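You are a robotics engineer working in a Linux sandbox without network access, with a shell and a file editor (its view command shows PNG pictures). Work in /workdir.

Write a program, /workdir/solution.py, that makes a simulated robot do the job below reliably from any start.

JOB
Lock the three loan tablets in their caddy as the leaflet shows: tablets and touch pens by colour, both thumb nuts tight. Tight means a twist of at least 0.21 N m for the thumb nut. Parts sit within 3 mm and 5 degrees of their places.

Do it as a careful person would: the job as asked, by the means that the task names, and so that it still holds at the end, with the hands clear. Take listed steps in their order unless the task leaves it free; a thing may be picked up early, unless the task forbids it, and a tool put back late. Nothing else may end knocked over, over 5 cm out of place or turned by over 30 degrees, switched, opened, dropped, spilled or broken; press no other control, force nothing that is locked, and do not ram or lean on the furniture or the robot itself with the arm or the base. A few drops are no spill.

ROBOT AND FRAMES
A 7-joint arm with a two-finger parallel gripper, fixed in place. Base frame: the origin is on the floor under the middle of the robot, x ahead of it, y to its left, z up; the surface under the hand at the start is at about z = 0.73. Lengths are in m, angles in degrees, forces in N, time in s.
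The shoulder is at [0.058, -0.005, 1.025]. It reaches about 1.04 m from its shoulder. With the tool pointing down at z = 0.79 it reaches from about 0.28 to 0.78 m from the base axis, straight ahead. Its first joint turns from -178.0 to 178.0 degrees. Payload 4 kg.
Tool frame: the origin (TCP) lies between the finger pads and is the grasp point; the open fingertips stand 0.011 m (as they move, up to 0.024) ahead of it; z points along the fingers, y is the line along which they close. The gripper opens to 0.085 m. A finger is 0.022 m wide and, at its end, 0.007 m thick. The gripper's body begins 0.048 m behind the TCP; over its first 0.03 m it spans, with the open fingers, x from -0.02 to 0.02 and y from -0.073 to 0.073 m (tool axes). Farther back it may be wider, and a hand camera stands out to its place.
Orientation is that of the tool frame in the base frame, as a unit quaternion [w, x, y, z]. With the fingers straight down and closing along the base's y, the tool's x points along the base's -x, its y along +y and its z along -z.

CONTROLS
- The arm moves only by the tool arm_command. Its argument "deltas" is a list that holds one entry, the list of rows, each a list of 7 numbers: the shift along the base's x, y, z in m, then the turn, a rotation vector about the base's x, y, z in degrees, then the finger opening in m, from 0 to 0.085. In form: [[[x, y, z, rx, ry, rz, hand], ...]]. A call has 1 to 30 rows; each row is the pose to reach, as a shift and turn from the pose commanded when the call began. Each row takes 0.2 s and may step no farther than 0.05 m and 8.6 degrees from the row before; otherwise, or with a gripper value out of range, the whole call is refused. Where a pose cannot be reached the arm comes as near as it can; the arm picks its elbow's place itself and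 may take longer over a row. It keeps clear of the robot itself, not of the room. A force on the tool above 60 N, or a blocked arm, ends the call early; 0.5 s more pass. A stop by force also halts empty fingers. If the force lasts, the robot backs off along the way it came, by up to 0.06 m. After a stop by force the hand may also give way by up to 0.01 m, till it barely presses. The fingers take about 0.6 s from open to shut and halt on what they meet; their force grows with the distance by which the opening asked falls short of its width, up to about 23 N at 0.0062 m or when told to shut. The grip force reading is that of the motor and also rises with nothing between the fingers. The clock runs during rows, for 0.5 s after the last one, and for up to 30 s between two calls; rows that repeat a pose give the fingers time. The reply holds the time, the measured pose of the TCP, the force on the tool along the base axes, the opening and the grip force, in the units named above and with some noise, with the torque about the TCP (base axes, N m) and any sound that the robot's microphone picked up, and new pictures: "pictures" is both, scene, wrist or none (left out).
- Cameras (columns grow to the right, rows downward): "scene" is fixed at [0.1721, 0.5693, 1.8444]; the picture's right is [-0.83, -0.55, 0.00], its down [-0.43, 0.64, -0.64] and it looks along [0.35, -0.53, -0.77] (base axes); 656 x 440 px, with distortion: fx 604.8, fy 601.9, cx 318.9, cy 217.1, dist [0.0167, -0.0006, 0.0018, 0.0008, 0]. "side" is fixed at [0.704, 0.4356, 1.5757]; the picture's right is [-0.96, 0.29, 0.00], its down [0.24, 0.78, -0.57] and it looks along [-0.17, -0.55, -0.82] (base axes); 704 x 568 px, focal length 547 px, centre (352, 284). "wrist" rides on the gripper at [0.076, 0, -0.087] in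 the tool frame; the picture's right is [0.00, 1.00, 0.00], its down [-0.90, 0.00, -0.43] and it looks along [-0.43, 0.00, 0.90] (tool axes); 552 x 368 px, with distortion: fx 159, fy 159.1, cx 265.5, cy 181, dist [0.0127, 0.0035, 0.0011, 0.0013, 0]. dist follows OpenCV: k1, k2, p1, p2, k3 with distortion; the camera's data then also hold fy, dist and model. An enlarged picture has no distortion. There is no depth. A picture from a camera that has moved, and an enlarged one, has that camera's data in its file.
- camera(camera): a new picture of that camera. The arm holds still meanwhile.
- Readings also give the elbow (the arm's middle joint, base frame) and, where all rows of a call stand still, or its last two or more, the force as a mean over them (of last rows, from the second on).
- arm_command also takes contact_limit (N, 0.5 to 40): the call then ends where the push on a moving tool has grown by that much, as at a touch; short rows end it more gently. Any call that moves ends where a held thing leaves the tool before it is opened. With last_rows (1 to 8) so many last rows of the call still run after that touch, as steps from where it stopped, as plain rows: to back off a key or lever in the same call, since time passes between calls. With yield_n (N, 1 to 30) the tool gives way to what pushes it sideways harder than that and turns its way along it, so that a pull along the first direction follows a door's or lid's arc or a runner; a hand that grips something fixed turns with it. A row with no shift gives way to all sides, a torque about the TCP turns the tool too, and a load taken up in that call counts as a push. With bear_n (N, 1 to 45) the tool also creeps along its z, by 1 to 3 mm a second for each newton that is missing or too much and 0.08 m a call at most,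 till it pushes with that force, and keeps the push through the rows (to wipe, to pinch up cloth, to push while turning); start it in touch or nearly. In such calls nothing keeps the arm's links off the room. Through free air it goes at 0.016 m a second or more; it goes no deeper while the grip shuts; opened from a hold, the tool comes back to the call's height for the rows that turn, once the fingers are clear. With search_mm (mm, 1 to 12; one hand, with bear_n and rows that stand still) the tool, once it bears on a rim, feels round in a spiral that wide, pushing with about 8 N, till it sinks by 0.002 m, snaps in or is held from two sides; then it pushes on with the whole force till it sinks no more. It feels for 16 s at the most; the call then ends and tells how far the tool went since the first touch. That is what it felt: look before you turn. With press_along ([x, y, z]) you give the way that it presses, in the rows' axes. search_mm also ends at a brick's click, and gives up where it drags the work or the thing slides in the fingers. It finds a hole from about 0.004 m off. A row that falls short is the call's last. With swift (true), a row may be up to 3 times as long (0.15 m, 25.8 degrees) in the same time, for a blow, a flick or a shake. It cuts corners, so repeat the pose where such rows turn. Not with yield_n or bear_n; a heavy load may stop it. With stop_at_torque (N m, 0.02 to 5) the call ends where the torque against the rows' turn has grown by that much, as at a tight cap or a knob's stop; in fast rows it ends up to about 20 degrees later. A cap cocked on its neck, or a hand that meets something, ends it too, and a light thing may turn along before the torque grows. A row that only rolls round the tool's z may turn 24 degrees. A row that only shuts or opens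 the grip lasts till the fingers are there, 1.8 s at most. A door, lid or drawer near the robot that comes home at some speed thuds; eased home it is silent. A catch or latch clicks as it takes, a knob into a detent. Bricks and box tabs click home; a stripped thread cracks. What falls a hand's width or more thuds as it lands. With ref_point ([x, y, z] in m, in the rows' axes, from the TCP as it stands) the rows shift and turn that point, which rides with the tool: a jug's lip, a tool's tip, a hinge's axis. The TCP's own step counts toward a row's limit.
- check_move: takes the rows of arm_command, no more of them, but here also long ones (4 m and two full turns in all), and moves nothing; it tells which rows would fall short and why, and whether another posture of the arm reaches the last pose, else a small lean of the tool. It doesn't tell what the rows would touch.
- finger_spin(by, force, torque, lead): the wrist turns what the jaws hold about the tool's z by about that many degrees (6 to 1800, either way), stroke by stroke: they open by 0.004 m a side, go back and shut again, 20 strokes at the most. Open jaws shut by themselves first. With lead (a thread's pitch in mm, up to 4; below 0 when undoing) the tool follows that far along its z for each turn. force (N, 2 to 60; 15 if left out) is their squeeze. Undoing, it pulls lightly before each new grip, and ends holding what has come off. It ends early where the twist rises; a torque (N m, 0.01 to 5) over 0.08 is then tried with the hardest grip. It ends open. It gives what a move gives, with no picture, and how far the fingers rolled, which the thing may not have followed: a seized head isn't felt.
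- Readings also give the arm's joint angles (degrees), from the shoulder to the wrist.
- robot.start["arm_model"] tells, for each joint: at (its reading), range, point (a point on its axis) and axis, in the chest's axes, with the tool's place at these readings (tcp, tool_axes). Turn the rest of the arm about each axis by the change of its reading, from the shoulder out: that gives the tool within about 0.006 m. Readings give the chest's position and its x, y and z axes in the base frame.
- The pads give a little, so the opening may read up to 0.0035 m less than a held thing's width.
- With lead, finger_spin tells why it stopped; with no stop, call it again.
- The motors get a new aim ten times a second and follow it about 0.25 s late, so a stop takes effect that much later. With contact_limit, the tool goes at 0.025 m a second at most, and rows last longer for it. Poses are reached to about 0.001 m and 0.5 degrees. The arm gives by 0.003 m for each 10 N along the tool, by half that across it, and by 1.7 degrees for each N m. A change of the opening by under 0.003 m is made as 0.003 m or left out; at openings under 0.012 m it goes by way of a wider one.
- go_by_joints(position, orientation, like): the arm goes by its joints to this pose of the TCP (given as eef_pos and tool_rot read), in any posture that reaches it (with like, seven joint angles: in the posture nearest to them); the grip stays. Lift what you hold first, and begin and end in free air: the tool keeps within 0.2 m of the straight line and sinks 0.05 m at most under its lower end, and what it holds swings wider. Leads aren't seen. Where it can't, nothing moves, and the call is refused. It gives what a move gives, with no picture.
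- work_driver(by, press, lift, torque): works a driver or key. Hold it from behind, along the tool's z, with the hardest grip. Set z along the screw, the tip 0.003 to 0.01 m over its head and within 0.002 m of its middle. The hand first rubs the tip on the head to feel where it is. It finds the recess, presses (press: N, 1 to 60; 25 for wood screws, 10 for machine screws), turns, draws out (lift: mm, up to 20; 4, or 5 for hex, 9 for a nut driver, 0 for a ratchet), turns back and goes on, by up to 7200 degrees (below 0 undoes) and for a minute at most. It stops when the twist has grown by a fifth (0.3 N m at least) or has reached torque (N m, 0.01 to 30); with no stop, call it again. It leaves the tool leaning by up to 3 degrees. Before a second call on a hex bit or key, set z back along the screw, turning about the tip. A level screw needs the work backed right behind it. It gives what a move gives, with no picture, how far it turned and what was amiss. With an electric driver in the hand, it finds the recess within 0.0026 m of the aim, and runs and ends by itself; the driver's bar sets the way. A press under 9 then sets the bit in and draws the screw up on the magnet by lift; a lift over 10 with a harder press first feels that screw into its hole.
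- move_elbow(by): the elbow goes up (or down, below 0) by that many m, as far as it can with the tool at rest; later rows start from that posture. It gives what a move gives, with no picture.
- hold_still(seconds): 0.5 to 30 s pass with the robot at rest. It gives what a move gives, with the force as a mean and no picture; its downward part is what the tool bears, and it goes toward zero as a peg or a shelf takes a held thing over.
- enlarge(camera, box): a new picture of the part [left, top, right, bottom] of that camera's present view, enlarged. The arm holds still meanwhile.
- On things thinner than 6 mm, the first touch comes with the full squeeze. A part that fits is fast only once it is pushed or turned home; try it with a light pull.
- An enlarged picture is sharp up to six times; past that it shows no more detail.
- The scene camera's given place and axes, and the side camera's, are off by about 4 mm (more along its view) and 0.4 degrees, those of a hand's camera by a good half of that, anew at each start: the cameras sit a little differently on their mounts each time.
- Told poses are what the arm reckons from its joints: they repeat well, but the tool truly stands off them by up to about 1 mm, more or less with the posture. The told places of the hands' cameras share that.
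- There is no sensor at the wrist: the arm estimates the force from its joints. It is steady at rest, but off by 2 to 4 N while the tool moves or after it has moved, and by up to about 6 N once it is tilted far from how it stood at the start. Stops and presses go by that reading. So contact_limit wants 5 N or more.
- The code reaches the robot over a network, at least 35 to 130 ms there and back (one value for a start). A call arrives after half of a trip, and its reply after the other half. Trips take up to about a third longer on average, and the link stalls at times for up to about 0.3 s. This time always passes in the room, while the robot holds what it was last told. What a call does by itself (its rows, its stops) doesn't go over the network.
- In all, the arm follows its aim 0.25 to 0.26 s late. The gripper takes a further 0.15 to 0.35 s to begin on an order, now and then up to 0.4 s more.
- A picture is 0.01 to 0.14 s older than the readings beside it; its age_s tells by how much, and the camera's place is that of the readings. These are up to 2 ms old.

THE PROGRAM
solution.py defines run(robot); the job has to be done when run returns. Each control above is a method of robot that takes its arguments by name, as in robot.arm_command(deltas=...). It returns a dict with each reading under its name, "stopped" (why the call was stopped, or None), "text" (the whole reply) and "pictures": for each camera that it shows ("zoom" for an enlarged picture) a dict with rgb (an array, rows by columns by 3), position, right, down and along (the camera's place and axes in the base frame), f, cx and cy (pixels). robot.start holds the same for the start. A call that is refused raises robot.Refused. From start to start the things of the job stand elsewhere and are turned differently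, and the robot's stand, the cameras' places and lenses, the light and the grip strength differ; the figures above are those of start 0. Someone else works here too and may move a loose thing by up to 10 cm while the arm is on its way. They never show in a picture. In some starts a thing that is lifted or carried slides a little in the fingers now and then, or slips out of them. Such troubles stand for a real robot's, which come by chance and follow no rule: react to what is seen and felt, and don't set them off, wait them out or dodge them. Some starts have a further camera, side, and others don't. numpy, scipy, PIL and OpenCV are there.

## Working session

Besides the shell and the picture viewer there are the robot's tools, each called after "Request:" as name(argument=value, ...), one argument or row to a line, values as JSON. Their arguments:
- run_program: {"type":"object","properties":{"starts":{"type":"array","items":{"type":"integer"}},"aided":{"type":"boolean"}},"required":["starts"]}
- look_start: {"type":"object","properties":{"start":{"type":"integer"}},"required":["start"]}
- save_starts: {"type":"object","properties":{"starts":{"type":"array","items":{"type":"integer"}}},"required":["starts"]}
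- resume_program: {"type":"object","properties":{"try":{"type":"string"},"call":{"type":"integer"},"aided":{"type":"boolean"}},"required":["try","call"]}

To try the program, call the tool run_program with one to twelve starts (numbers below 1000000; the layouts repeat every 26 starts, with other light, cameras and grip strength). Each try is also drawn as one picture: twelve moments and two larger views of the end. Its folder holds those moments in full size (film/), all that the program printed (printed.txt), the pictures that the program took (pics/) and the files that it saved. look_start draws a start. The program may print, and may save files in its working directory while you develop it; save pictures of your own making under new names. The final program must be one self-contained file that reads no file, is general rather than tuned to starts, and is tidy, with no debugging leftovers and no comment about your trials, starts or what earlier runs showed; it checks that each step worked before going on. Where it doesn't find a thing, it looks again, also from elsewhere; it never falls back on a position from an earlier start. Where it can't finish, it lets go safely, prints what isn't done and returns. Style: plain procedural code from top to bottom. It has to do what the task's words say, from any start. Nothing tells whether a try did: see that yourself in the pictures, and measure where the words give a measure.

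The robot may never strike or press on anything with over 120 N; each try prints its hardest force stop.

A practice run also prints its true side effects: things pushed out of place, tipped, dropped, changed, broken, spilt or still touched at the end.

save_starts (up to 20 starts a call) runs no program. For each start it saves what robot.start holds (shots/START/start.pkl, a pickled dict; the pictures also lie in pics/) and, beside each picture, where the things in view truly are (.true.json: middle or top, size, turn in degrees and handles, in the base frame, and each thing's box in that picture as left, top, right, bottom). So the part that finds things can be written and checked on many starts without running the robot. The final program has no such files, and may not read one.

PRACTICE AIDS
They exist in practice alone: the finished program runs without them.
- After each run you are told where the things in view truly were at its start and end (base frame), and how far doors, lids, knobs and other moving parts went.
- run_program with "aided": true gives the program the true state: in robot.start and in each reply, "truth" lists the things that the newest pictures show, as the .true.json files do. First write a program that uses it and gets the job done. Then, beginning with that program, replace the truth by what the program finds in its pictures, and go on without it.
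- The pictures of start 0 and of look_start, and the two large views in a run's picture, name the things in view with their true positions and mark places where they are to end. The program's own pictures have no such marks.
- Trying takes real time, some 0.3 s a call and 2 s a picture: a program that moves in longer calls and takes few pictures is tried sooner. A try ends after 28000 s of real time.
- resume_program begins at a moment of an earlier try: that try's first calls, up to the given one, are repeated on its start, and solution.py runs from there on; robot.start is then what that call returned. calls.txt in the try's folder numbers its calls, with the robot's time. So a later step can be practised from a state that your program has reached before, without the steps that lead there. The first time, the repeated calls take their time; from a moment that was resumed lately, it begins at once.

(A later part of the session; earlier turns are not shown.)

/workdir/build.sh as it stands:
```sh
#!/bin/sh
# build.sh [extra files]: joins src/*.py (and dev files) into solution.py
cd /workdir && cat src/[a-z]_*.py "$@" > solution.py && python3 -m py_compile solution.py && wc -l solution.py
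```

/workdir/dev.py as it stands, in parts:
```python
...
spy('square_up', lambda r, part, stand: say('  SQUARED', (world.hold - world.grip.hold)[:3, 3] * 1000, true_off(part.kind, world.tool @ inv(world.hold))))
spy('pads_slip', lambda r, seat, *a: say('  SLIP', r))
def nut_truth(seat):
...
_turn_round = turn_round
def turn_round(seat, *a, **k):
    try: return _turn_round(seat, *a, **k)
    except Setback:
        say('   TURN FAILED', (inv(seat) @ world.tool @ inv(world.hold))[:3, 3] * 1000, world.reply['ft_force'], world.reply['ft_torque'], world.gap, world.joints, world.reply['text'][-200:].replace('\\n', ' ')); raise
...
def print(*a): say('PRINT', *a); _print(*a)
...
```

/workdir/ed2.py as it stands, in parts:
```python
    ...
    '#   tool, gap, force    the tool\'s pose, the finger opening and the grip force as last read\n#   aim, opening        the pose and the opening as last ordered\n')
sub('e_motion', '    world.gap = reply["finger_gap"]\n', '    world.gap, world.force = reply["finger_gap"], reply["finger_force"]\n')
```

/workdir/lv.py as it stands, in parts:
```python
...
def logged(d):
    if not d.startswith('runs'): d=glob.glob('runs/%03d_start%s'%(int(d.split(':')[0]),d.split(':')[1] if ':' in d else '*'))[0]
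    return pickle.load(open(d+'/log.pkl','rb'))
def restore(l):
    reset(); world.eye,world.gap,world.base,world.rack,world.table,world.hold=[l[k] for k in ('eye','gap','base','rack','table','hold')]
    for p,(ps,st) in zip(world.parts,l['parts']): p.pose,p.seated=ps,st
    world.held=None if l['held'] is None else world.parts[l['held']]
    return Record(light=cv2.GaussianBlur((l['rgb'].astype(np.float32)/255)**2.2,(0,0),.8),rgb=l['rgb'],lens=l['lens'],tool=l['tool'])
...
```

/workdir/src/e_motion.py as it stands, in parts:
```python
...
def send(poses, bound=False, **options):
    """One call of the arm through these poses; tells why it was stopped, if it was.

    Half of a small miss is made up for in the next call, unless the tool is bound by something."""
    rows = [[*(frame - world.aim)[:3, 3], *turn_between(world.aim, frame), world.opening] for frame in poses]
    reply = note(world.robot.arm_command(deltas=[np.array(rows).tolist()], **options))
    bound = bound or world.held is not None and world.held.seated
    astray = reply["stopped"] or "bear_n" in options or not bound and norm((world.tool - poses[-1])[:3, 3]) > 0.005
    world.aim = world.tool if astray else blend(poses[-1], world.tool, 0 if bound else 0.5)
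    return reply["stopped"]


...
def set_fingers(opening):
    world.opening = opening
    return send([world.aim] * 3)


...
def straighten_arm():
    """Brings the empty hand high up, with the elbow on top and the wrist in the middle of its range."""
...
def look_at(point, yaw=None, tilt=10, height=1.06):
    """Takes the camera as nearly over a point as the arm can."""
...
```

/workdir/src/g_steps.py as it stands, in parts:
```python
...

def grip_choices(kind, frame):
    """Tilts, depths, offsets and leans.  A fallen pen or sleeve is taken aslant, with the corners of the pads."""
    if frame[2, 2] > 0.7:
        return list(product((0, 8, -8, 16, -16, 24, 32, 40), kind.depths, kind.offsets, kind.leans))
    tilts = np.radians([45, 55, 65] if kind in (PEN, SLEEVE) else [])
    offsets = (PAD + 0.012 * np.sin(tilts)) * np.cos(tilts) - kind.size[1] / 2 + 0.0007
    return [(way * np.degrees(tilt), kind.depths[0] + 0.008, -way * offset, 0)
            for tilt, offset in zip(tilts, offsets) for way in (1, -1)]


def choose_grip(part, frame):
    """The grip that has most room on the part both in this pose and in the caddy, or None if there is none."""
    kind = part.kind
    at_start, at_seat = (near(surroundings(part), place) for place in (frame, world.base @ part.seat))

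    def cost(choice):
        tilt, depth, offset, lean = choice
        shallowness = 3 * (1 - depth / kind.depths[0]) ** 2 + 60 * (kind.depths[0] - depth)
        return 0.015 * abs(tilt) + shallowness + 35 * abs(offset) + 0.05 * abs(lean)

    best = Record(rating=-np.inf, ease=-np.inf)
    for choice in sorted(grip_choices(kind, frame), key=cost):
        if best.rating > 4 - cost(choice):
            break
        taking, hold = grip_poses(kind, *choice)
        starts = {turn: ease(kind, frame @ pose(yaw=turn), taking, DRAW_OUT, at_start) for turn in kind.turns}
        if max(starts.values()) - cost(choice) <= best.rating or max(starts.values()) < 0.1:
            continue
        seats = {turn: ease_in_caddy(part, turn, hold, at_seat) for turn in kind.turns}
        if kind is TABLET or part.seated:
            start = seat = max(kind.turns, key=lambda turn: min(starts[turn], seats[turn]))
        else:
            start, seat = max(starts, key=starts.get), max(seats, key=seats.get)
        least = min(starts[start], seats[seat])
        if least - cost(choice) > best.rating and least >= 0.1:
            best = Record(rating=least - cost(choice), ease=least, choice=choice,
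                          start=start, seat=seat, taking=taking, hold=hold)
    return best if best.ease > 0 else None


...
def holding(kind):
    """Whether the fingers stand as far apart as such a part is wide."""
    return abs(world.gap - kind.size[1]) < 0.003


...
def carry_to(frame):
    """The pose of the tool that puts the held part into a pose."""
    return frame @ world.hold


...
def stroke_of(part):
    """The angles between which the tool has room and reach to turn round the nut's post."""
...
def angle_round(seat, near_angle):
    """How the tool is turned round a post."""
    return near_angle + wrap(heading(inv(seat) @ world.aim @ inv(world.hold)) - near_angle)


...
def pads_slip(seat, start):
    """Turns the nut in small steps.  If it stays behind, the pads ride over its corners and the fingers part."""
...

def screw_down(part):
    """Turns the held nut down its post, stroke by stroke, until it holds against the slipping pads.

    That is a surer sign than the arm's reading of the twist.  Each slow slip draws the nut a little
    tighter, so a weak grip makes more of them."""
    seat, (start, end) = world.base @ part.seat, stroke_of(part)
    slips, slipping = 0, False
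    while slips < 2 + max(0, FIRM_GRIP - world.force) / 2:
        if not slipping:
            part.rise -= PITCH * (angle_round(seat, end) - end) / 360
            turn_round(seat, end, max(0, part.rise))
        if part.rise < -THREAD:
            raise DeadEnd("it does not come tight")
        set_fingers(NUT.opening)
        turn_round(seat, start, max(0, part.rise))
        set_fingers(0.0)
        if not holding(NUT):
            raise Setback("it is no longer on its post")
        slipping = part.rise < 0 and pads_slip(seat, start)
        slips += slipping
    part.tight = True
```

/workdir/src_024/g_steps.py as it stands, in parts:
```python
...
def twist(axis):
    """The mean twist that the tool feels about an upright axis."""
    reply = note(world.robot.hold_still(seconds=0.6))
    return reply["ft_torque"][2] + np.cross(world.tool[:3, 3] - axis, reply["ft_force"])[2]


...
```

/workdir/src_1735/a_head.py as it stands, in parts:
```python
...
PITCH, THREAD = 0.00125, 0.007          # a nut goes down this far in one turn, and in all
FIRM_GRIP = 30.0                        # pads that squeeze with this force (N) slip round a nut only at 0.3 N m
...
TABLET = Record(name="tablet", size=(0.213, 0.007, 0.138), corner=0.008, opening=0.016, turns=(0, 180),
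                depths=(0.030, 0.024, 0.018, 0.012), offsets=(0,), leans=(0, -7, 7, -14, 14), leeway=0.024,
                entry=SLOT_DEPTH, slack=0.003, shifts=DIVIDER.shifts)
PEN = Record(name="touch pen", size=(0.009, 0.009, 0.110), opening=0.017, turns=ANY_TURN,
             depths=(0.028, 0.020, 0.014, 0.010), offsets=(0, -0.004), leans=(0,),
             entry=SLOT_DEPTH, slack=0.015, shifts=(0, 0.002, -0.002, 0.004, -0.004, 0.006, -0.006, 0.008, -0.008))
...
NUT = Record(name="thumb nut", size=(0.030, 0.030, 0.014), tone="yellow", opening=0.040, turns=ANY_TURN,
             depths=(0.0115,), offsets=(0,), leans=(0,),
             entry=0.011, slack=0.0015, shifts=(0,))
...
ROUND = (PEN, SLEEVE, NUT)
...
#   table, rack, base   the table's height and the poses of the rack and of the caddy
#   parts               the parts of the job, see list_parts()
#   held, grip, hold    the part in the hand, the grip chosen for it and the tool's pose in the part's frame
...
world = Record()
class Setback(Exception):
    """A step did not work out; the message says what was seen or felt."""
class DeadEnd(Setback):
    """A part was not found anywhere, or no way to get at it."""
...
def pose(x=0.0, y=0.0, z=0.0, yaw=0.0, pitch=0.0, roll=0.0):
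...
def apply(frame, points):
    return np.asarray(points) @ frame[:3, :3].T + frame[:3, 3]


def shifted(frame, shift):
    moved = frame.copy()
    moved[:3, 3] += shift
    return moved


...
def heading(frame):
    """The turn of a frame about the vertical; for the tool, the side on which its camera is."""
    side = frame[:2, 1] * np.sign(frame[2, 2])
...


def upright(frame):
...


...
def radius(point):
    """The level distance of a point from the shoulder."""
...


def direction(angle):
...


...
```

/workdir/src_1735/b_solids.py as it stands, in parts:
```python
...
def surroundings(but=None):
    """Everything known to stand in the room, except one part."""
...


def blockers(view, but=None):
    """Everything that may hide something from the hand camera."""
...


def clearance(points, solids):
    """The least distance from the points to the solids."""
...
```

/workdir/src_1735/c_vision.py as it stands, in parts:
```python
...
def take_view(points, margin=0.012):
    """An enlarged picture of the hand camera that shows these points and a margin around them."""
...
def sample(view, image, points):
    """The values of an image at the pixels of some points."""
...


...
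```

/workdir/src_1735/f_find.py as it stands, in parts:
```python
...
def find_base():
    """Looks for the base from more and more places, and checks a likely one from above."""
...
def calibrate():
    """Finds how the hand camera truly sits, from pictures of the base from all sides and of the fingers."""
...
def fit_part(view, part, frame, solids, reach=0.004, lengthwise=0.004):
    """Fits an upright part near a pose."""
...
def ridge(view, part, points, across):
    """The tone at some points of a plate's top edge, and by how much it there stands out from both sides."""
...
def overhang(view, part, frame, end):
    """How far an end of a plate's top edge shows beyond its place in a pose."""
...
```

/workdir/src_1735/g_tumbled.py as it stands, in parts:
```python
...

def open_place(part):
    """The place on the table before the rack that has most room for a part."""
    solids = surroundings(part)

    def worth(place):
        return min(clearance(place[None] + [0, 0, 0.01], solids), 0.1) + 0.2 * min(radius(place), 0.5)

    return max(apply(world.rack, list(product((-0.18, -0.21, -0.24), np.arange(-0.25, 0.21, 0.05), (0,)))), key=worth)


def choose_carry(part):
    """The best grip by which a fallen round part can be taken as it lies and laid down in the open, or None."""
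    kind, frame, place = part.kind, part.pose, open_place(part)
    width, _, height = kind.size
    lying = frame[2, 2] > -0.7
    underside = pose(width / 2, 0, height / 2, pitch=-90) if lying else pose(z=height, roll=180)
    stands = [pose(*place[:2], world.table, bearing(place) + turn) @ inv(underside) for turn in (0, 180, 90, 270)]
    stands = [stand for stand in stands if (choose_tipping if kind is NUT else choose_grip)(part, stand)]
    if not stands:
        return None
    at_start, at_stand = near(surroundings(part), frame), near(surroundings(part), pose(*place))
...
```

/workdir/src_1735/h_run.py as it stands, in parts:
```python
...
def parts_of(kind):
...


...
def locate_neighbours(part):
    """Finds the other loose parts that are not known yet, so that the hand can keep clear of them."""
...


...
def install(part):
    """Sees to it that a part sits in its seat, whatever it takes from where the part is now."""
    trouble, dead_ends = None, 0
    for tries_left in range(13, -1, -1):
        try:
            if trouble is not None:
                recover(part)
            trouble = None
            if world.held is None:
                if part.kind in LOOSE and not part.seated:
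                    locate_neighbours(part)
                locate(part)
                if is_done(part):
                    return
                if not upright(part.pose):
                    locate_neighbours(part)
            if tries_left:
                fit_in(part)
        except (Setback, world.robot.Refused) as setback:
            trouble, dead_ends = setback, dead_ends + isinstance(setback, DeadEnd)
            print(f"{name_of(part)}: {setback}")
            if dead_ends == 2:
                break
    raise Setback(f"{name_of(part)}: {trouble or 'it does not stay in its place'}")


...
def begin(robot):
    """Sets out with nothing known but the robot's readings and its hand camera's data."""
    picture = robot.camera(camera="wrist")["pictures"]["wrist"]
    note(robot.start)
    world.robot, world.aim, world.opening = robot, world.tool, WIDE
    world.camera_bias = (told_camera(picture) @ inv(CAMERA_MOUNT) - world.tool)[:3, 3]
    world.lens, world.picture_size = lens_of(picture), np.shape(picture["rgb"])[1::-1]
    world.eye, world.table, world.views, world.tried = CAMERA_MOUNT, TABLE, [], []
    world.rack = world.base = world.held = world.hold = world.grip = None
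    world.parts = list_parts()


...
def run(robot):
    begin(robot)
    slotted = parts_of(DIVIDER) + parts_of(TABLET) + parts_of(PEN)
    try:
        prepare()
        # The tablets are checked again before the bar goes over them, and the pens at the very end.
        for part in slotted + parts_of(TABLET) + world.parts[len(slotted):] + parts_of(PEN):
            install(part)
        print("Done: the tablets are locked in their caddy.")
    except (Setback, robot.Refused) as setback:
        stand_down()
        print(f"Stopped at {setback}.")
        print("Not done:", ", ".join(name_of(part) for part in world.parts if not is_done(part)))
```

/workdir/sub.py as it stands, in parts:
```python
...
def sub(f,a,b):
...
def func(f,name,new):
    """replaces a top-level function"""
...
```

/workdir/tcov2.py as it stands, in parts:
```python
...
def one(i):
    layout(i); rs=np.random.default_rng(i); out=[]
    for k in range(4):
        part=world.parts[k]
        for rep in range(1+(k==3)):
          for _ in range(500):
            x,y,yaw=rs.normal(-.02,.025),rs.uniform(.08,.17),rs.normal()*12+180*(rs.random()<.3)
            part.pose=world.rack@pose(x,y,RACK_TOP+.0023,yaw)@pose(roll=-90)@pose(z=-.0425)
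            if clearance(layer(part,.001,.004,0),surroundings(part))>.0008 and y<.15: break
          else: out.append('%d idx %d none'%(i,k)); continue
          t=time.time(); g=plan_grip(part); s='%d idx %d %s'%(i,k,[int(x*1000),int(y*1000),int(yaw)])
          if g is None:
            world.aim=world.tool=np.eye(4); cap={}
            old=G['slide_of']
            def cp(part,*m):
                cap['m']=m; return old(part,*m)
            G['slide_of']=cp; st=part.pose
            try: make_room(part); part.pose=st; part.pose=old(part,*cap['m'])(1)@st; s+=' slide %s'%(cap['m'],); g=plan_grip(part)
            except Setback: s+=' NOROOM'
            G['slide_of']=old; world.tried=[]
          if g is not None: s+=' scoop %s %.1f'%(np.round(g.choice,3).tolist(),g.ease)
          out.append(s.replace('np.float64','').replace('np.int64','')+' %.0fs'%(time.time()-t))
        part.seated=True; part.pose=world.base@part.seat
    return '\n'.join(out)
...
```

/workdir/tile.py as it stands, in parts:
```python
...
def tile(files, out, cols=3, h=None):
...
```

```bash
cd /workdir && sed -n '/INSTALL thumb/,$p' runs/090_start329/dev.txt | grep -n "turned to\|back to\|SLIP" | sed 's/np.float64//g' | cut -c1-170 | sed -n '1,8p;26,60p'; python3 - <<'EOF'
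import glob, re, numpy as np
# where the nut's true turning stalls, in terms of the estimated rise
out = []
for f in sorted(glob.glob('runs/0[6-9]*/dev.txt')):
    txt = open(f).read().replace('np.float64', '')
    for chunk in txt.split('INSTALL thumb')[1:]:
        b = [np.array([float(x) for x in m]) for m in re.findall(r'(?:back|turned) to .*base \[\(\[([-\d.]+), ([-\d.]+)\], ([-\d.]+)\)', chunk)]
        if len(b) > 10:
            b = np.array(b); out.append((f[5:-8], np.hypot(*(b[:, :2] - b[0, :2]).T).max() * 1000, np.ptp(b[:, 2])))
d = np.array([o[1] for o in out]); print(len(out), np.percentile(d, [50, 75, 90, 95, 100]))
print(sorted(out, key=lambda o: -o[1])[:8])
EOF
```

```text
37:1025.0    turned to -65 h 6.7 - 0.0 [-5.4, -2.6, 3.0] 0.0293 nut [(-171.0, 0.902)] base [([0.686, -0.126], -90.0)] q [-15, 59, 12, 33, -10, 88, -43]
38:1036.1    back to 95 [1.7 1.5 6.7] [-0.4, 0.5, 2.1] nut [(-171.0, 0.902)] base [([0.686, -0.126], -90.0)] q [-22, 60, -13, 32, 11, 89, 110] [0.3959, -0.139, 1.236]
39:1046.9    turned to -65 h 6.2 - 0.0 [-4.0, -3.6, 2.8] 0.0296 nut [(31.0, 0.902)] base [([0.686, -0.126], -90.0)] q [-16, 59, 12, 33, -10, 89, -43]
40:1058.0    back to 95 [1.7 1.  5.8] [1.3, -0.3, 1.3] nut [(31.0, 0.902)] base [([0.686, -0.126], -90.0)] q [-22, 60, -13, 32, 11, 88, 110] [0.3961, -0.139, 1.2371]
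41:1068.8    turned to -65 h 5.6 - 0.0 [-3.0, -3.6, 2.4] 0.0299 nut [(-130.0, 0.901)] base [([0.686, -0.126], -90.0)] q [-16, 59, 11, 33, -9, 88, -43]
42:1079.7    back to 95 [1.8 0.9 5. ] [1.2, -0.2, 1.2] nut [(-130.0, 0.901)] base [([0.686, -0.126], -90.0)] q [-22, 61, -14, 31, 11, 89, 110] [0.3981, -0.14, 1.233]
43:1090.4    turned to -65 h 5.1 - 0.0 [-3.5, -3.1, 1.6] 0.0287 nut [(71.0, 0.9)] base [([0.686, -0.126], -90.0)] q [-16, 59, 11, 33, -9, 88, -43]
44:1101.6    back to 95 [1.5 0.7 5.1] [1.2, 0.4, 0.6] nut [(71.0, 0.9)] base [([0.686, -0.126], -90.0)] q [-22, 60, -14, 32, 12, 88, 110] [0.3961, -0.1401, 1.2361]
62:1299.3    back to 95 [ 2.1  1.  -1. ] [-0.1, -0.3, 1.4] nut [(69.0, 0.895)] base [([0.687, -0.127], -90.0)] q [-22, 60, -14, 33, 12, 87, 109] [0.3959, -0.141, 1.235]
63:1310.2    turned to -65 h 0.0 - 0.0 [-0.6, -3.8, 0.4] 0.0296 nut [(-90.0, 0.895)] base [([0.687, -0.127], -90.0)] q [-16, 59, 11, 35, -9, 86, -44]
64:1321.8    back to 95 [ 1.9  0.5 -0.7] [-0.1, 0.0, 1.8] nut [(-90.0, 0.895)] base [([0.687, -0.127], -90.0)] q [-22, 60, -14, 33, 12, 87, 109] [0.3952, -0.1421, 1.236]
65:1324.5    turned to 91 h 0.0 - 0.0 [-4.7, 0.7, 1.2] 0.0299 nut [(-93.0, 0.895)] base [([0.687, -0.127], -90.0)] q [-22, 60, -13, 33, 11, 88, 106]
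66:1325.7    turned to 87 h 0.0 - 0.0 [-3.1, -0.5, 2.1] 0.0299 nut [(-97.0, 0.895)] base [([0.687, -0.127], -90.0)] q [-22, 60, -13, 33, 11, 88, 102]
67:1326.9    turned to 83 h 0.0 - 0.0 [-1.2, 0.1, 1.8] 0.0299 nut [(-101.0, 0.895)] base [([0.687, -0.127], -90.0)] q [-22, 60, -12, 33, 10, 87, 98]
68:1328.0    turned to 79 h 0.0 - 0.0 [-2.3, -1.7, 2.0] 0.0299 nut [(-105.0, 0.895)] base [([0.687, -0.127], -90.0)] q [-21, 60, -12, 33, 10, 87, 94]
69:1329.2    turned to 75 h 0.0 - 0.0 [1.3, -0.9, 1.3] 0.0299 nut [(-109.0, 0.895)] base [([0.687, -0.127], -90.0)] q [-21, 60, -11, 33, 9, 88, 91]
70:1330.4    turned to 71 h 0.0 - 0.0 [-2.5, -0.9, 3.8] 0.0299 nut [(-110.0, 0.895)] base [([0.687, -0.127], -90.0)] q [-21, 60, -10, 33, 9, 88, 87]
71:1331.6    turned to 67 h 0.0 - 0.0 [-0.5, 0.6, 0.7] 0.0299 nut [(-110.0, 0.895)] base [([0.687, -0.127], -90.0)] q [-21, 60, -10, 32, 8, 88, 83]
72:1332.8    turned to 63 h 0.0 - 0.0 [-3.7, 1.8, 3.2] 0.0296 nut [(-110.0, 0.895)] base [([0.687, -0.127], -90.0)] q [-21, 60, -9, 33, 8, 87, 79]
73:1334.0    turned to 59 h 0.0 - 0.0 [0.8, 1.0, 1.5] 0.0296 nut [(-110.0, 0.895)] base [([0.687, -0.127], -90.0)] q [-21, 60, -8, 33, 7, 87, 75]
74:1335.1    turned to 55 h 0.0 - 0.0 [3.4, -0.1, 1.3] 0.0287 nut [(-110.0, 0.895)] base [([0.687, -0.127], -90.0)] q [-20, 60, -8, 33, 6, 87, 72]
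75:1336.3    turned to 51 h 0.0 - 0.0 [2.3, -2.2, 1.5] 0.0293 nut [(-112.0, 0.895)] base [([0.687, -0.127], -90.0)] q [-20, 60, -7, 33, 6, 87, 68]
76:1336.3   SLIP True
77:1341.0    back to 95 [ 1.2  1.5 -0.7] [2.4, -0.7, 0.8] nut [(-112.0, 0.895)] base [([0.687, -0.127], -90.0)] q [-22, 60, -14, 33, 12, 87, 109] [0.395, -0.142, 1.236]
78:1344.2    turned to 91 h 0.0 - 0.0 [-2.3, 0.6, 3.1] 0.0296 nut [(-112.0, 0.895)] base [([0.687, -0.127], -90.0)] q [-22, 60, -13, 33, 11, 88, 106]
79:1345.4    turned to 87 h 0.0 - 0.0 [-3.1, 1.1, 1.8] 0.0293 nut [(-112.0, 0.895)] base [([0.687, -0.127], -90.0)] q [-22, 60, -12, 32, 11, 88, 102]
80:1346.6    turned to 83 h 0.0 - 0.0 [-1.1, -0.2, 0.9] 0.0287 nut [(-112.0, 0.895)] base [([0.687, -0.127], -90.0)] q [-21, 60, -12, 32, 10, 88, 98]
81:1347.7    turned to 79 h 0.0 - 0.0 [-3.9, -0.7, 2.6] 0.0293 nut [(-113.0, 0.895)] base [([0.687, -0.127], -90.0)] q [-21, 60, -12, 32, 10, 88, 95]
82:1348.9    turned to 75 h 0.0 - 0.0 [-4.7, -0.5, 1.3] 0.0293 nut [(-116.0, 0.895)] base [([0.687, -0.127], -90.0)] q [-21, 60, -11, 33, 9, 88, 91]
83:1350.1    turned to 71 h 0.0 - 0.0 [-1.0, -1.3, 1.9] 0.0296 nut [(-117.0, 0.895)] base [([0.687, -0.127], -90.0)] q [-21, 60, -10, 33, 9, 88, 87]
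84:1351.3    turned to 67 h 0.0 - 0.0 [-0.4, 1.2, 1.4] 0.0299 nut [(-117.0, 0.895)] base [([0.687, -0.127], -90.0)] q [-21, 60, -10, 33, 8, 88, 83]
85:1352.4    turned to 63 h 0.0 - 0.0 [0.8, -0.4, 2.3] 0.0299 nut [(-117.0, 0.895)] base [([0.687, -0.127], -90.0)] q [-21, 60, -9, 34, 8, 87, 79]
86:1353.6    turned to 59 h 0.0 - 0.0 [1.1, 0.5, 2.3] 0.0299 nut [(-117.0, 0.895)] base [([0.687, -0.127], -90.0)] q [-21, 60, -8, 33, 7, 87, 75]
87:1354.8    turned to 55 h 0.0 - 0.0 [1.0, -0.1, 0.7] 0.0296 nut [(-117.0, 0.895)] base [([0.687, -0.127], -90.0)] q [-20, 60, -8, 33, 6, 87, 71]
88:1356.7    turned to 51 h 0.0 - 0.0 [2.0, -0.2, 1.6] 0.0293 nut [(-117.0, 0.895)] base [([0.687, -0.127], -90.0)] q [-20, 60, -7, 33, 6, 87, 67]
89:1356.7   SLIP True
105:1410.4    turned to -50 h 6.7 - 0.0 [3.7, -2.7, 2.6] 0.0293 nut [(-97.0, 0.902)] base [([0.687, -0.127], -90.0)] q [0, 52, 10, 48, -8, 81, -42]
106:1421.6    back to 110 [-0.5  0.5  6. ] [0.9, -0.3, 1.1] nut [(-97.0, 0.902)] base [([0.687, -0.127], -90.0)] q [-11, 54, -21, 47, 17, 81, 105] [0.3911, -0.0699, 1.275
107:1432.3    turned to -50 h 6.2 - 0.0 [4.1, -3.3, 3.7] 0.0299 nut [(104.0, 0.902)] base [([0.687, -0.127], -90.0)] q [0, 52, 11, 48, -8, 80, -42]
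108:1443.5    back to 110 [-0.2 -0.1  5.3] [1.7, 0.4, 1.3] nut [(104.0, 0.902)] base [([0.687, -0.127], -90.0)] q [-11, 53, -21, 48, 17, 80, 105] [0.3891, -0.07, 1.277]
109:1454.2    turned to -50 h 5.6 - 0.0 [2.4, -2.8, 0.9] 0.0296 nut [(-56.0, 0.901)] base [([0.687, -0.126], -90.0)] q [1, 52, 11, 48, -8, 81, -42]
110:1465.0    back to 110 [-0.5 -0.   4.9] [1.2, 1.2, 0.4] nut [(-57.0, 0.901)] base [([0.687, -0.126], -90.0)] q [-11, 54, -21, 48, 17, 81, 105] [0.3911, -0.0691, 1.276]
111:1475.7    turned to -50 h 5.1 - 0.0 [4.2, -1.9, 0.7] 0.0293 nut [(143.0, 0.9)] base [([0.687, -0.126], -90.0)] q [1, 52, 11, 48, -9, 80, -42]
28 [1.         1.         1.41421356 1.41421356 1.41421356]
[('060_start110', np.float64(1.4142135623730963), np.float64(0.0)), ('060_start128', np.float64(1.4142135623730963), np.float64(0.0)), ('090_start325', np.float64(1.4142135623730963), np.float64(0.0)), ('090_start329', np.float64(1.4142135623730963), np.float64(0.0)), ('090_start331', np.float64(1.4142135623730963), np.float64(0.0)), ('090_start331', np.float64(1.4142135623730963), np.float64(0.0)), ('060_start105', np.float64(1.0000000000000009), np.float64(0.0)), ('060_start110', np.float64(1.0000000000000009), np.float64(0.0))]
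```

```bash
cd /workdir && cat > x_b.py <<'EOF'
def _run(robot):
    begin(robot)
    world.opening = 0.0
    part = world.parts[13]; part.seated = True; world.held = part
    seat = pose(*world.tool[:2, 3], 0.888, heading(world.tool)); world.hold = inv(seat) @ world.tool
    def look():
        T = world.reply['truth']
        return [t for t in T if t['name'] == 'thumb nut' and norm(t['centre'] - seat[:3, 3]) < 0.05][0], [t for t in T if t['name'] == 'caddy base'][0]
    def show(tag):
        r = world.reply; n, b = look()
        print(tag, np.round(apply(inv(world.tool), n['centre']) * 1000, 1).tolist()[:2], n['yaw'], b['centre'][:2], r['finger_gap'])
    send([world.aim]); show('start')
    for step in range(4, 101, 4):
        _turn_round(seat, -step, 0)
        if step % 8 == 0 and step > 40: show(-step)
    for k in range(3):
        set_fingers(0.04)
        _turn_round(seat, 0, 0)
        for _ in range(2):
            miss = (look()[0]['centre'] - world.tool[:3, 3]) * [1, 1, 0] + k * 0.001 * world.tool[:3, 0]
            seat = shifted(seat, miss); send([carry_to(seat)] * 2)
        set_fingers(0.0); show('regrip')
        try: _turn_round(seat, -160, 0)
        except Setback as e: print(e)
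        show('fast')
EOF
sh build.sh dev.py x_b.py
```

```text
2275 solution.py
```

Request:
resume_program(
  try="089_start326",
  call=553,
  aided=true,
)

```text
start 326: the program ran to its end; ended at 1592 s after 50 calls; force stops 0; side effects: caddy nut1 is still touched; picture: runs/094_start326/film.png
truly, at the start (base frame, m): caddy base middle [0.619, -0.227, 0.815], turned -85.0 degrees; loan tablet middle [0.605, 0.083, 0.803], turned -90.0 degrees; loan tablet middle [0.605, 0.115, 0.803], turned -90.0 degrees; loan tablet middle [0.605, 0.148, 0.803], turned -90.0 degrees; divider middle [0.605, 0.18, 0.776], turned -90.0 degrees; divider middle [0.605, 0.207, 0.776], turned -90.0 degrees; divider middle [0.605, 0.234, 0.776], turned -90.0 degrees; divider middle [0.605, 0.261, 0.776], turned -90.0 degrees; touch pen middle [0.63, 0.32, 0.789], turned -90.0 degrees; touch pen middle [0.67, 0.32, 0.789], turned -90.0 degrees; touch pen middle [0.71, 0.32, 0.789], turned -90.0 degrees; lock bar middle [0.347, -0.109, 0.736], turned -105.0 degrees; spacer sleeve middle [0.46, 0.092, 0.748], turned 105.0 degrees; spacer sleeve middle [0.76, 0.302, 0.748], turned -162.0 degrees; thumb nut middle [0.431, -0.007, 0.737], turned 101.0 degrees; thumb nut middle [0.615, -0.001, 0.737], turned 102.0 degrees
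truly, at the end (base frame, m): caddy base middle [0.617, -0.225, 0.815], turned -86.0 degrees; loan tablet middle [0.632, -0.224, 0.805], turned -86.0 degrees; loan tablet middle [0.634, -0.265, 0.805], turned -86.0 degrees; loan tablet middle [0.628, -0.184, 0.805], turned -86.0 degrees; divider middle [0.63, -0.204, 0.778], turned -86.0 degrees; divider middle [0.633, -0.244, 0.778], turned -86.0 degrees; divider middle [0.627, -0.164, 0.778], turned -86.0 degrees; divider middle [0.635, -0.284, 0.778], turned -86.0 degrees; touch pen middle [0.507, -0.273, 0.791], turned -116.0 degrees; touch pen middle [0.501, -0.193, 0.791], turned -131.0 degrees; touch pen middle [0.503, -0.233, 0.791], turned -116.0 degrees; lock bar middle [0.631, -0.224, 0.882], turned -86.0 degrees; spacer sleeve middle [0.637, -0.312, 0.858], turned 11.0 degrees; spacer sleeve middle [0.625, -0.136, 0.858], turned 17.0 degrees; thumb nut middle [0.431, -0.007, 0.737], turned 101.0 degrees; thumb nut middle [0.637, -0.312, 0.895], turned 81.0 degrees
start [-3.2, 0.5] 111.0 [0.619, -0.227] 0.03
-48 [-3.5, 0.9] 86.0 [0.619, -0.227] 0.0292
-56 [-3.3, 1.0] 86.0 [0.618, -0.227] 0.03
-64 [-2.7, 1.1] 85.0 [0.618, -0.227] 0.0296
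-72 [-3.6, 0.9] 85.0 [0.618, -0.226] 0.0292
-80 [-4.0, 0.7] 84.0 [0.617, -0.226] 0.0292
-88 [-3.3, 0.9] 84.0 [0.617, -0.225] 0.03
-96 [-3.3, 0.7] 84.0 [0.617, -0.225] 0.0296
regrip [1.1, 0.7] 84.0 [0.617, -0.225] 0.03
fast [-0.1, -0.6] 83.0 [0.617, -0.225] 0.0296
regrip [-1.1, -0.3] 83.0 [0.617, -0.225] 0.03
fast [-0.6, 0.6] 82.0 [0.617, -0.225] 0.0296
regrip [-2.7, -0.3] 82.0 [0.617, -0.225] 0.03
fast [2.1, 0.5] 81.0 [0.617, -0.225] 0.0296
```

```bash
cd /workdir && python3 - <<'EOF'
from sub import *
sub('e_motion', """    bound = bound or world.held is not None and world.held.seated
""", """    bound = bound or world.held is not None and world.held.seated and world.opening == 0
""")
func('g_', 'pads_slip', '''def pads_slip(seat, start, end):
    """Turns the nut in small steps.  If it stays behind, the pads ride over its corners and the fingers part."""
    gaps, slipped = [world.gap], False
    for angle in np.arange(start - 4, end - 1, -4):
        turn_round(seat, angle, 0)
        gaps.append(world.gap)
        slipped = (gaps - np.minimum.accumulate(gaps)).max() > 0.00055
        if slipped and start - angle > 42:
            break
    return slipped
''')
func('g_', 'screw_down', '''def screw_down(part):
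    """Turns the held nut down its post, stroke by stroke and slowly at last, until it holds against the slipping pads.

    That is a surer sign than the arm's reading of the twist.  Each slow slip draws the nut a little
    tighter, so a weak grip makes more of them."""
    seat, (start, end), slips = world.base @ part.seat, stroke_of(part), 0
    while part.rise > -THREAD:
        angle = angle_round(seat, end)
        left = part.rise - PITCH * (angle - end) / 360
        if left > 0:
            turn_round(seat, end, left)
        else:
            slips = slips + 1 if pads_slip(seat, angle, end) else 0
        part.rise -= PITCH * (angle - angle_round(seat, end)) / 360
        part.tight = slips >= 2 + max(0, FIRM_GRIP - world.force) / 2
        if part.tight:
            return
        set_fingers(NUT.opening)
        turn_round(seat, start, max(0, part.rise))
        set_fingers(0.0)
        if not holding(NUT):
            raise Setback("it is no longer on its post")
    raise DeadEnd("it does not come tight")
''')
sub('g_steps', '''def grip_choices(kind, frame):
    """Tilts, depths, offsets and leans.  A fallen pen or sleeve is taken aslant, with the corners of the pads."""
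    if frame[2, 2] > 0.7:
        return list(product((0, 8, -8, 16, -16, 24, 32, 40), kind.depths, kind.offsets, kind.leans))
''', '''def grip_choices(part, frame):
    """Tilts, depths, offsets and leans.  A fallen pen or sleeve is taken aslant, with the corners of the pads."""
    kind = part.kind
    if frame[2, 2] > 0.7:
        beside_bar = (0.04, -0.04) if kind is TABLET and part.seated else ()
        return list(product((0, 8, -8, 16, -16, 24, 32, 40), kind.depths, kind.offsets + beside_bar, kind.leans))
''')
sub('g_steps', "sorted(grip_choices(kind, frame), key=cost)", "sorted(grip_choices(part, frame), key=cost)")
sub('h_run', '''        # The tablets are checked again before the bar goes over them, and the pens at the very end.
        for part in slotted + parts_of(TABLET) + world.parts[len(slotted):] + parts_of(PEN):
''', '''        # The tablets are checked again before the bar goes over them, and once more with the pens at the very end.
        for part in slotted + parts_of(TABLET) + world.parts[len(slotted):] + parts_of(TABLET) + parts_of(PEN):
''')
func('g_t', 'open_place', '''def find_open_place(part):
    """The place on the table before the rack that looks bare and has most room for a part."""
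    places = apply(world.rack, list(product((-0.18, -0.21, -0.24), np.arange(-0.25, 0.21, 0.05), (0,))))
    look_at(places.mean(0), heading(world.rack), height=1.12)
    view, solids = take_view(places, 0.06), surroundings(part)
    disc = [distance * direction(angle) for distance, angle in product((0.01, 0.03, 0.045, 0.06), range(0, 360, 10))]

    def worth(place):
        contrast = np.ptp(np.log(sample(view, view.light, place + disc) + 0.01), axis=0).max()
        room_left = min(clearance(place[None] + [0, 0, 0.01], solids), 0.1)
        return room_left + 0.2 * min(radius(place), 0.5) - 0.06 * max(0.5, contrast)

    return max(places, key=worth)
''')
sub('g_tumbled', "kind, frame, place = part.kind, part.pose, open_place(part)", "kind, frame, place = part.kind, part.pose, world.open_place")
sub('h_run', '''                if not upright(part.pose):
                    locate_neighbours(part)
''', '''                if not upright(part.pose):
                    locate_neighbours(part)
                if not upright(part.pose) and part.kind in ROUND:
                    world.open_place = find_open_place(part)
''')
sub('h_run', "    world.rack = world.base = world.held = world.hold = world.grip = None", "    world.rack = world.base = world.open_place = world.held = world.hold = world.grip = None")
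sub('a_head', "#   parts               the parts", "#   open_place          a bare place on the table, where a fallen part can be laid down\n#   parts               the parts")
EOF
cat sub.py; grep -n "open_place" src/*.py; awk 'length > 120' src/*.py
cat > x_b.py <<'EOF'
def _run(robot):
    begin(robot)
    for part in world.parts[:14]:
        part.seated, part.rise = True, 0
    world.parts[13].tight = True
    set_fingers(0.04)
    straighten_arm(); find_base(); calibrate()
    world.rack = pose(0.605, 0.115, world.table, 0)
    for part in world.parts[:14]: part.pose = part.home = world.base @ part.seat
    for part in parts_of(TABLET) + [world.parts[14]] + parts_of(TABLET) + parts_of(PEN):
        install(part)
EOF
sh build.sh dev.py x_b.py
```

```text
import re
def sub(f,a,b):
    f=f if '/' in f or f.endswith('.py') else sorted(__import__('glob').glob('/workdir/src/%s*.py'%(f if len(f)>1 else f+'_')))[0]
    s=open(f).read(); assert s.count(a)==1,(f,a,s.count(a)); open(f,'w').write(s.replace(a,b))
def func(f,name,new):
    """replaces a top-level function"""
    f=f if '/' in f or f.endswith('.py') else sorted(__import__('glob').glob('/workdir/src/%s*.py'%(f if len(f)>1 else f+'_')))[0]
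    s=open(f).read(); m=re.search(r'^def %s\(.*?(?=^(?:def |# ---|@|[A-Z_]+ = )|\Z)'%name,s,re.S|re.M); assert m,name
    open(f,'w').write(s[:m.start()]+(new.strip('\n')+'\n\n\n' if new.strip() else '')+s[m.end():])
src/a_head.py:102:#   open_place          a bare place on the table, where a fallen part can be laid down
src/g_tumbled.py:105:def find_open_place(part):
src/g_tumbled.py:122:    kind, frame, place = part.kind, part.pose, world.open_place
src/h_run.py:88:                    world.open_place = find_open_place(part)
src/h_run.py:123:    world.rack = world.base = world.open_place = world.held = world.hold = world.grip = None
2276 solution.py
```

Request:
resume_program(
  try="089_start326",
  call=565,
  aided=true,
)

```text
start 326: the program ran to its end; ended at 2176 s after 304 calls; force stops 0; side effects: none; picture: runs/095_start326/film.png
truly, at the start (base frame, m): caddy base middle [0.619, -0.227, 0.815], turned -85.0 degrees; loan tablet middle [0.605, 0.083, 0.803], turned -90.0 degrees; loan tablet middle [0.605, 0.115, 0.803], turned -90.0 degrees; loan tablet middle [0.605, 0.148, 0.803], turned -90.0 degrees; divider middle [0.605, 0.18, 0.776], turned -90.0 degrees; divider middle [0.605, 0.207, 0.776], turned -90.0 degrees; divider middle [0.605, 0.234, 0.776], turned -90.0 degrees; divider middle [0.605, 0.261, 0.776], turned -90.0 degrees; touch pen middle [0.63, 0.32, 0.789], turned -90.0 degrees; touch pen middle [0.67, 0.32, 0.789], turned -90.0 degrees; touch pen middle [0.71, 0.32, 0.789], turned -90.0 degrees; lock bar middle [0.347, -0.109, 0.736], turned -105.0 degrees; spacer sleeve middle [0.46, 0.092, 0.748], turned 105.0 degrees; spacer sleeve middle [0.76, 0.302, 0.748], turned -162.0 degrees; thumb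 nut middle [0.431, -0.007, 0.737], turned 101.0 degrees; thumb nut middle [0.615, -0.001, 0.737], turned 102.0 degrees
truly, at the end (base frame, m): caddy base middle [0.612, -0.204, 0.815], turned -88.0 degrees; loan tablet middle [0.626, -0.204, 0.805], turned -88.0 degrees; loan tablet middle [0.627, -0.24, 0.805], turned -88.0 degrees; loan tablet middle [0.625, -0.164, 0.805], turned -88.0 degrees; divider middle [0.626, -0.184, 0.778], turned -88.0 degrees; divider middle [0.627, -0.224, 0.778], turned -88.0 degrees; divider middle [0.625, -0.144, 0.778], turned -88.0 degrees; divider middle [0.628, -0.264, 0.778], turned -88.0 degrees; touch pen middle [0.5, -0.247, 0.791], turned -119.0 degrees; touch pen middle [0.497, -0.167, 0.791], turned -134.0 degrees; touch pen middle [0.498, -0.207, 0.791], turned -119.0 degrees; lock bar middle [0.627, -0.203, 0.882], turned -89.0 degrees; spacer sleeve middle [0.629, -0.291, 0.858], turned 9.0 degrees; spacer sleeve middle [0.624, -0.115, 0.858], turned 15.0 degrees; thumb nut middle [0.624, -0.116, 0.895], turned 93.0 degrees; thumb nut middle [0.629, -0.292, 0.895], turned 82.0 degrees
```

```bash
cd /workdir && sed 's/np.float64//g' runs/095_start326/dev.txt | grep -v "turned to" | cut -c1-170 | head -120; grep -c "turned to" runs/095_start326/dev.txt
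```

```text
1520.2    v0 spot base 0.90
1527.3    v1 base [ 2.  -0.3  1.5 -0. ] 0.93
1527.3 base [ 624.8 -204.3  756. ] 1.7 cpu 2.9
1547.1 calibrated [-2.8 -2.   1.8] [0.08, 0.2, -0.15] f 0.91% table -0.3 cpu 2.3
1547.1 INSTALL tablet pink [ 0. 40.] call 18
1553.0    v7 base [-0.   0.1 -0.  -0. ] 0.97
1553.0    v8 tablet [-0.  -0.   0.  -0.1] 0.80 TRUE [ 0.2 -1.5  0.3] tilt 0
1553.0 INSTALL tablet teal [0. 0.] call 21
1555.2    v9 base [ 0.3 -0.1 -0.   0. ] 0.97
1555.2    v10 tablet [0.  0.  0.  0.1] 0.74 TRUE [-0.4 -1.5  0.3] tilt 0
1555.2 INSTALL tablet yellow [  0. -40.] call 24
1557.4    v11 base [-0.2  0.1  0.2 -0. ] 0.89
1557.4    v12 tablet [-0.  -3.5  0.  -0.4] 0.17 TRUE [-0.4  6.   0.3] tilt 4
1557.4    v12 tablet [-0.   4.9  0.   2.2] 0.21 TRUE [-0.4 -2.4  0.3] tilt 4
1557.4    v12 tablet [-0.1  4.7  0.   0. ] 0.58 TRUE [-0.2 -5.3  0.3] tilt 4
1557.4    v12 tablet [-0.  -0.5  0.  -0.4] 0.18 TRUE [-0.4  6.   0.3] tilt 4
1557.4    v12 tablet [0.  0.7 0.  0. ] 0.59 TRUE [-0.3 -5.2  0.3] tilt 4
1557.4    v12 tablet [-0.   3.5  0.  -0.3] 0.18 TRUE [-0.4  6.   0.3] tilt 4
1572.3    v13 spot stray [([22, -352, 75], 0.33), ([22, -352, 75], 0.33), ([22, -352, 75], 0.33)] cpu 17.9
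1603.0    v17 stray tablet [  23.1 -352.5   74.9] axis [  0.   -2.2 -57.3] 0.76 0.35 TRUE [-1.2  2.5 -0.3] tilt 4
1603.0 INSTALL thumb nut None [ 0. 88.] call 43
1603.0    v0 spot thumb nut [(0.81, [430, -5]), (0.35, [657, -397]), (0.31, [765, -278])]
1608.1    v21 thumb nut [-0.3 -0.3  0.   0. ] 1.00 TRUE [ 0.9 -0.9  0.3] tilt 0
1608.1   grip (0, 0.0115, 0, 0) 0 15 ease 4.0
1614.1    v22 thumb nut [-0.1 -0.1  0.   0. ] 1.00 TRUE [ 1.  -0.8  0.3] tilt 0
1620.3   taken gap 0.0292 hold [ 0.   0.  -0.1] F 23.6 call 51
1632.3    v23 base [ 0.1  0.4  0.  -0. ] 0.94
1632.3    held TRUE [ 0.2 -1.6  0.5] tilt 1 q [-5.8, 40.9, 11.9, 66.4, -8.2, 73.7, 34.2]
1637.3    lowered, left 0.2 [ 0.1 -0.5] F [0.5, -0.9, -1.3] call 58
1643.9    wiggled, left -0.0 True [-1.5, -3.1, -1.5]
1645.2    lowered, left 0.2 [-0.3 -0.9] F [-1.5, -3.2, -1.2] call 60
1645.2   stroke [95, -65]
1660.9    back to 95 [-0.2  1.   6.4] [-0.6, -0.9, -0.2] nut [(40.0, 0.902)] base [([0.612, -0.204], -88.0)] q [-15, 42, -7, 68, 5, 70, 105] [0.33, -0.0801, 1.3369]
1683.1    back to 95 [-0.2 -0.2  6.5] [-0.4, -0.4, -2.0] nut [(-119.0, 0.902)] base [([0.612, -0.204], -88.0)] q [-16, 42, -8, 68, 6, 70, 104] [0.3299, -0.081, 1.3371]
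1705.4    back to 95 [0.1 0.4 5.6] [-0.2, 0.3, -1.5] nut [(80.0, 0.901)] base [([0.612, -0.204], -88.0)] q [-15, 42, -8, 68, 6, 70, 104] [0.3309, -0.0791, 1.3369]
1727.5    back to 95 [0.2 0.1 5.1] [-0.6, 0.4, -1.0] nut [(-80.0, 0.9)] base [([0.612, -0.204], -88.0)] q [-16, 42, -9, 68, 6, 70, 104] [0.3302, -0.0841, 1.337]
1749.4    back to 95 [-0.3  0.1  4.7] [0.4, -1.5, -1.3] nut [(121.0, 0.9)] base [([0.612, -0.204], -88.0)] q [-16, 42, -8, 68, 6, 70, 105] [0.3309, -0.082, 1.3371]
1771.7    back to 95 [-0.   0.3  3.7] [0.8, 0.0, -1.1] nut [(-40.0, 0.899)] base [([0.612, -0.204], -88.0)] q [-16, 42, -9, 69, 6, 69, 104] [0.3298, -0.0831, 1.3361]
1794.2    back to 95 [-0.3  0.4  3.5] [-0.4, -1.3, -0.9] nut [(160.0, 0.899)] base [([0.612, -0.204], -88.0)] q [-16, 42, -9, 68, 6, 70, 104] [0.3311, -0.0839, 1.3359]
1816.1    back to 95 [-0.   0.2  2.7] [-1.0, -0.6, -0.5] nut [(1.0, 0.898)] base [([0.612, -0.204], -88.0)] q [-16, 42, -8, 69, 6, 69, 104] [0.3299, -0.0832, 1.337]
1838.0    back to 95 [-0.4  0.2  1.8] [1.7, -0.8, -0.1] nut [(-160.0, 0.898)] base [([0.612, -0.204], -88.0)] q [-16, 43, -10, 68, 7, 70, 104] [0.3309, -0.0859, 1.335]
1860.3    back to 95 [0.5 0.1 1.7] [-0.3, -1.0, 0.3] nut [(40.0, 0.897)] base [([0.612, -0.204], -88.0)] q [-16, 43, -10, 68, 7, 70, 104] [0.3319, -0.0861, 1.3342]
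1882.6    back to 95 [-0.4  0.4  1.7] [-0.4, 0.1, -0.5] nut [(-118.0, 0.897)] base [([0.612, -0.204], -88.0)] q [-17, 43, -10, 69, 7, 69, 104] [0.3299, -0.086, 1.3349]
1904.5    back to 95 [-0.5  0.2  0.4] [0.3, -0.7, -1.1] nut [(81.0, 0.896)] base [([0.612, -0.204], -88.0)] q [-17, 43, -11, 69, 8, 69, 103] [0.3288, -0.09, 1.3349]
1926.4    back to 95 [-0.1  0.4  0.2] [-0.5, -0.2, -0.1] nut [(-79.0, 0.895)] base [([0.612, -0.204], -88.0)] q [-17, 43, -10, 69, 7, 69, 104] [0.3299, -0.0871, 1.335]
1978.0   SLIP False
1988.9    back to 95 [-0.   0.5 -0.1] [0.1, -1.5, -2.2] nut [(129.0, 0.895)] base [([0.612, -0.204], -88.0)] q [-17, 43, -10, 69, 7, 69, 103] [0.3301, -0.086, 1.335]
2007.0   SLIP True
2011.9    back to 95 [ 0.   0.2 -0.4] [-0.2, -0.9, -1.4] nut [(98.0, 0.895)] base [([0.612, -0.204], -88.0)] q [-17, 43, -11, 69, 8, 69, 103] [0.3311, -0.09, 1.3339]
2028.0   SLIP True
2033.9    back to 95 [-0.1  0.4  0.9] [-0.9, -0.9, -0.9] nut [(96.0, 0.895)] base [([0.612, -0.204], -88.0)] q [-17, 43, -12, 69, 9, 69, 102] [0.3299, -0.09, 1.3349]
2049.3   SLIP True
2054.0    back to 95 [0.2 0.2 0.8] [-1.2, -0.1, -0.7] nut [(95.0, 0.895)] base [([0.612, -0.204], -88.0)] q [-18, 43, -13, 69, 9, 69, 102] [0.3301, -0.0938, 1.3339]
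2069.4   SLIP True
2074.1    back to 95 [-0.4 -0.1 -0.1] [-0.8, -1.7, -0.7] nut [(94.0, 0.895)] base [([0.612, -0.204], -88.0)] q [-18, 43, -12, 69, 9, 69, 103] [0.33, -0.091, 1.3352]
2089.7   SLIP True
2094.3    back to 95 [-0.7  0.6 -0.2] [-0.9, 0.1, -1.5] nut [(94.0, 0.895)] base [([0.612, -0.204], -88.0)] q [-18, 43, -12, 69, 9, 69, 102] [0.3291, -0.093, 1.334]
2109.9   SLIP True
2109.9    before release TRUE [ 0.5 -1.9  0.3] tilt 0
2114.6    after release TRUE [ 0.5 -1.9  0.3] tilt 0
2118.1    v24 base [ 0.1 -0.  -0.2 -0. ] 0.96
2118.1    v25 thumb nut [ 0.5 -0.4  0.  -0. ] 1.00 TRUE [-0.1 -1.5  0.3] tilt 0
2118.1 INSTALL tablet pink [ 0. 40.] call 270
2120.2    v26 base [-0.3 -0.  -0.   0. ] 0.96
2120.2    v27 tablet [0.  0.2 0.  0.1] 0.72 TRUE [ 0.2 -2.2  0.3] tilt 0
2120.2 INSTALL tablet teal [0. 0.] call 273
2122.5    v28 base [ 0.3 -0.  -0.  -0. ] 0.94
2122.5    v29 tablet [-0.   0.1  0.   0.2] 0.78 TRUE [-0.4 -2.   0.3] tilt 0
2122.5 INSTALL tablet yellow [  0. -40.] call 276
2124.9    v30 base [-0.1  0.1  0.1 -0. ] 0.88
2124.9    v31 tablet [-0.1  3.2  0.   3.5] 0.20 TRUE [-0.4 -1.2  0.3] tilt 4
2124.9    v31 tablet [-0.1  3.9  0.   3.2] 0.17 TRUE [-0.4 -2.   0.3] tilt 4
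2124.9    v31 tablet [-0.1  4.8  0.  -0.1] 0.72 TRUE [-0.3 -5.8  0.3] tilt 4
2124.9    v31 tablet [-0. -1.  0. -1.] 0.17 TRUE [-0.5  5.9  0.3] tilt 4
2124.9    v31 tablet [ 0.   0.8  0.  -0.1] 0.72 TRUE [-0.4 -5.8  0.3] tilt 4
2124.9    v31 tablet [-0.   3.   0.  -0.9] 0.16 TRUE [-0.5  5.9  0.3] tilt 4
2140.0    v32 spot stray [([23, -351, 75], 0.34), ([23, -351, 75], 0.34), ([23, -351, 75], 0.33)] cpu 15.2
2167.8    v36 stray tablet [  23.1 -352.1   74.7] axis [-0.   2.3 57.3] 0.79 0.42 TRUE [-1.2 -2.9  0.6] tilt 4
2167.8 INSTALL touch pen pink [-128.   40.] call 295
2171.1    v40 base [ 0.  -0.3 -0.3  0.1] 0.92
2171.1    v41 touch pen [ 0.   0.2  0.  -0. ] 1.00 TRUE [-0.  -0.8  0.3] tilt 0
2171.1 INSTALL touch pen teal [-128.    0.] call 298
2173.2    v42 base [ 0.3  0.3 -0.1 -0. ] 0.90
2173.2    v43 touch pen [-0.5 -0.   0.   0. ] 1.00 TRUE [-0.1 -1.   0.3] tilt 0
2173.2 INSTALL touch pen yellow [-128.  -40.] call 301
2175.7    v44 base [-0.3  0.5 -0.1 -0. ] 0.90
2175.7    v45 touch pen [ 0.8 -0.3  0.  -0. ] 0.95 TRUE [-0.4 -1.3  0.3] tilt 0
2175.7 END
121
```

```bash
cd /workdir && export OMP_NUM_THREADS=1 && cat > tB.py <<'EOF'
from lv import *
L = logged('runs/095_start326'); ims = []
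for n in (8, 10, 12, 27, 29, 31):
    view = restore(L[n]); part = world.parts[{8: 4, 10: 5, 12: 6, 27: 4, 29: 5, 31: 6}[n]]
    frame = world.base @ part.seat; solids = blockers(view, part)
    found = fit_part(view, part, frame @ pose(0, 0.007 * (n in (12, 31))), solids, 0.004)
    length, _, height = part.kind.size
    top = apply(found.pose, [(x, 0, height) for x in np.linspace(-0.4, 0.4, 21) * length])
    _, contrast = ridge(view, part, top, found.pose[:3, 1])
    print(n, found.share, np.round(contrast, 2).tolist(), np.median(contrast), [round(1000 * overhang(view, part, found.pose, end), 1) for end in (-1, 1)])
    ims.append(show(L[n], n))
tile([ims[1], ims[2]], 'pics/t.png', 2, 460)
EOF
python3 tB.py; grep -h -A12 "INSTALL tablet" runs/0[6-9]*/dev.txt | grep -o "tablet .*TRUE.*tilt [0-9]*" | grep -o "tilt [0-9]*" | sort | uniq -c
```

```text
8 0.8026315789473685 [0.72, 0.52, 0.73, 0.74, 0.77, 0.73, 0.73, 0.75, 0.76, -0.01, -0.01, -0.01, 0.64, 0.67, 0.7, 0.72, 0.69, 0.68, 0.68, 0.76, 0.74] 0.7222918570041656 [np.float64(11.5), np.float64(0.8)]
10 0.7368421052631579 [1.54, 1.38, 1.61, 1.63, 1.66, 1.64, 1.59, 1.44, 1.24, -0.01, 0.02, 0.01, 0.9, 1.17, 1.26, 1.28, 1.28, 1.31, 1.32, 1.55, 1.49] 1.3167208671569826 [np.float64(12.3), np.float64(1.0)]
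12 0.5921052631578947 [1.36, 1.07, 2.12, 2.45, 2.44, 2.37, 2.36, 2.25, 2.06, -0.0, 0.0, -0.02, 1.51, 1.75, 1.9, 1.94, 1.94, 2.07, 1.91, 1.76, 1.9] 1.9099762022495268 [np.float64(-7.5), np.float64(0.8)]
27 0.7236842105263158 [0.72, 0.55, 0.72, 0.75, 0.74, 0.75, 0.77, 0.75, 0.74, 0.01, 0.03, 0.0, 0.64, 0.71, 0.71, 0.69, 0.67, 0.65, 0.67, 0.76, 0.74] 0.708396315574646 [np.float64(11.3), np.float64(1.0)]
29 0.7763157894736842 [1.49, 1.33, 1.62, 1.66, 1.67, 1.61, 1.52, 1.37, 1.17, -0.03, 0.02, 0.01, 0.82, 1.06, 1.14, 1.15, 1.18, 1.2, 1.27, 1.52, 1.45] 1.2717403888702392 [np.float64(12.0), np.float64(1.3)]
31 0.7236842105263158 [1.36, 0.97, 2.2, 2.48, 2.41, 2.42, 2.34, 2.27, 2.07, 0.01, -0.01, 0.02, 1.48, 1.78, 1.9, 1.97, 1.97, 2.02, 1.86, 1.78, 1.87] 1.8998595416545863 [np.float64(-7.0), np.float64(1.0)]
    273 tilt 0
      5 tilt 1
      1 tilt 11
     10 tilt 12
      5 tilt 13
      5 tilt 15
      6 tilt 18
      4 tilt 2
      6 tilt 28
     14 tilt 4
      2 tilt 6
      3 tilt 7
     10 tilt 83
      9 tilt 90
```

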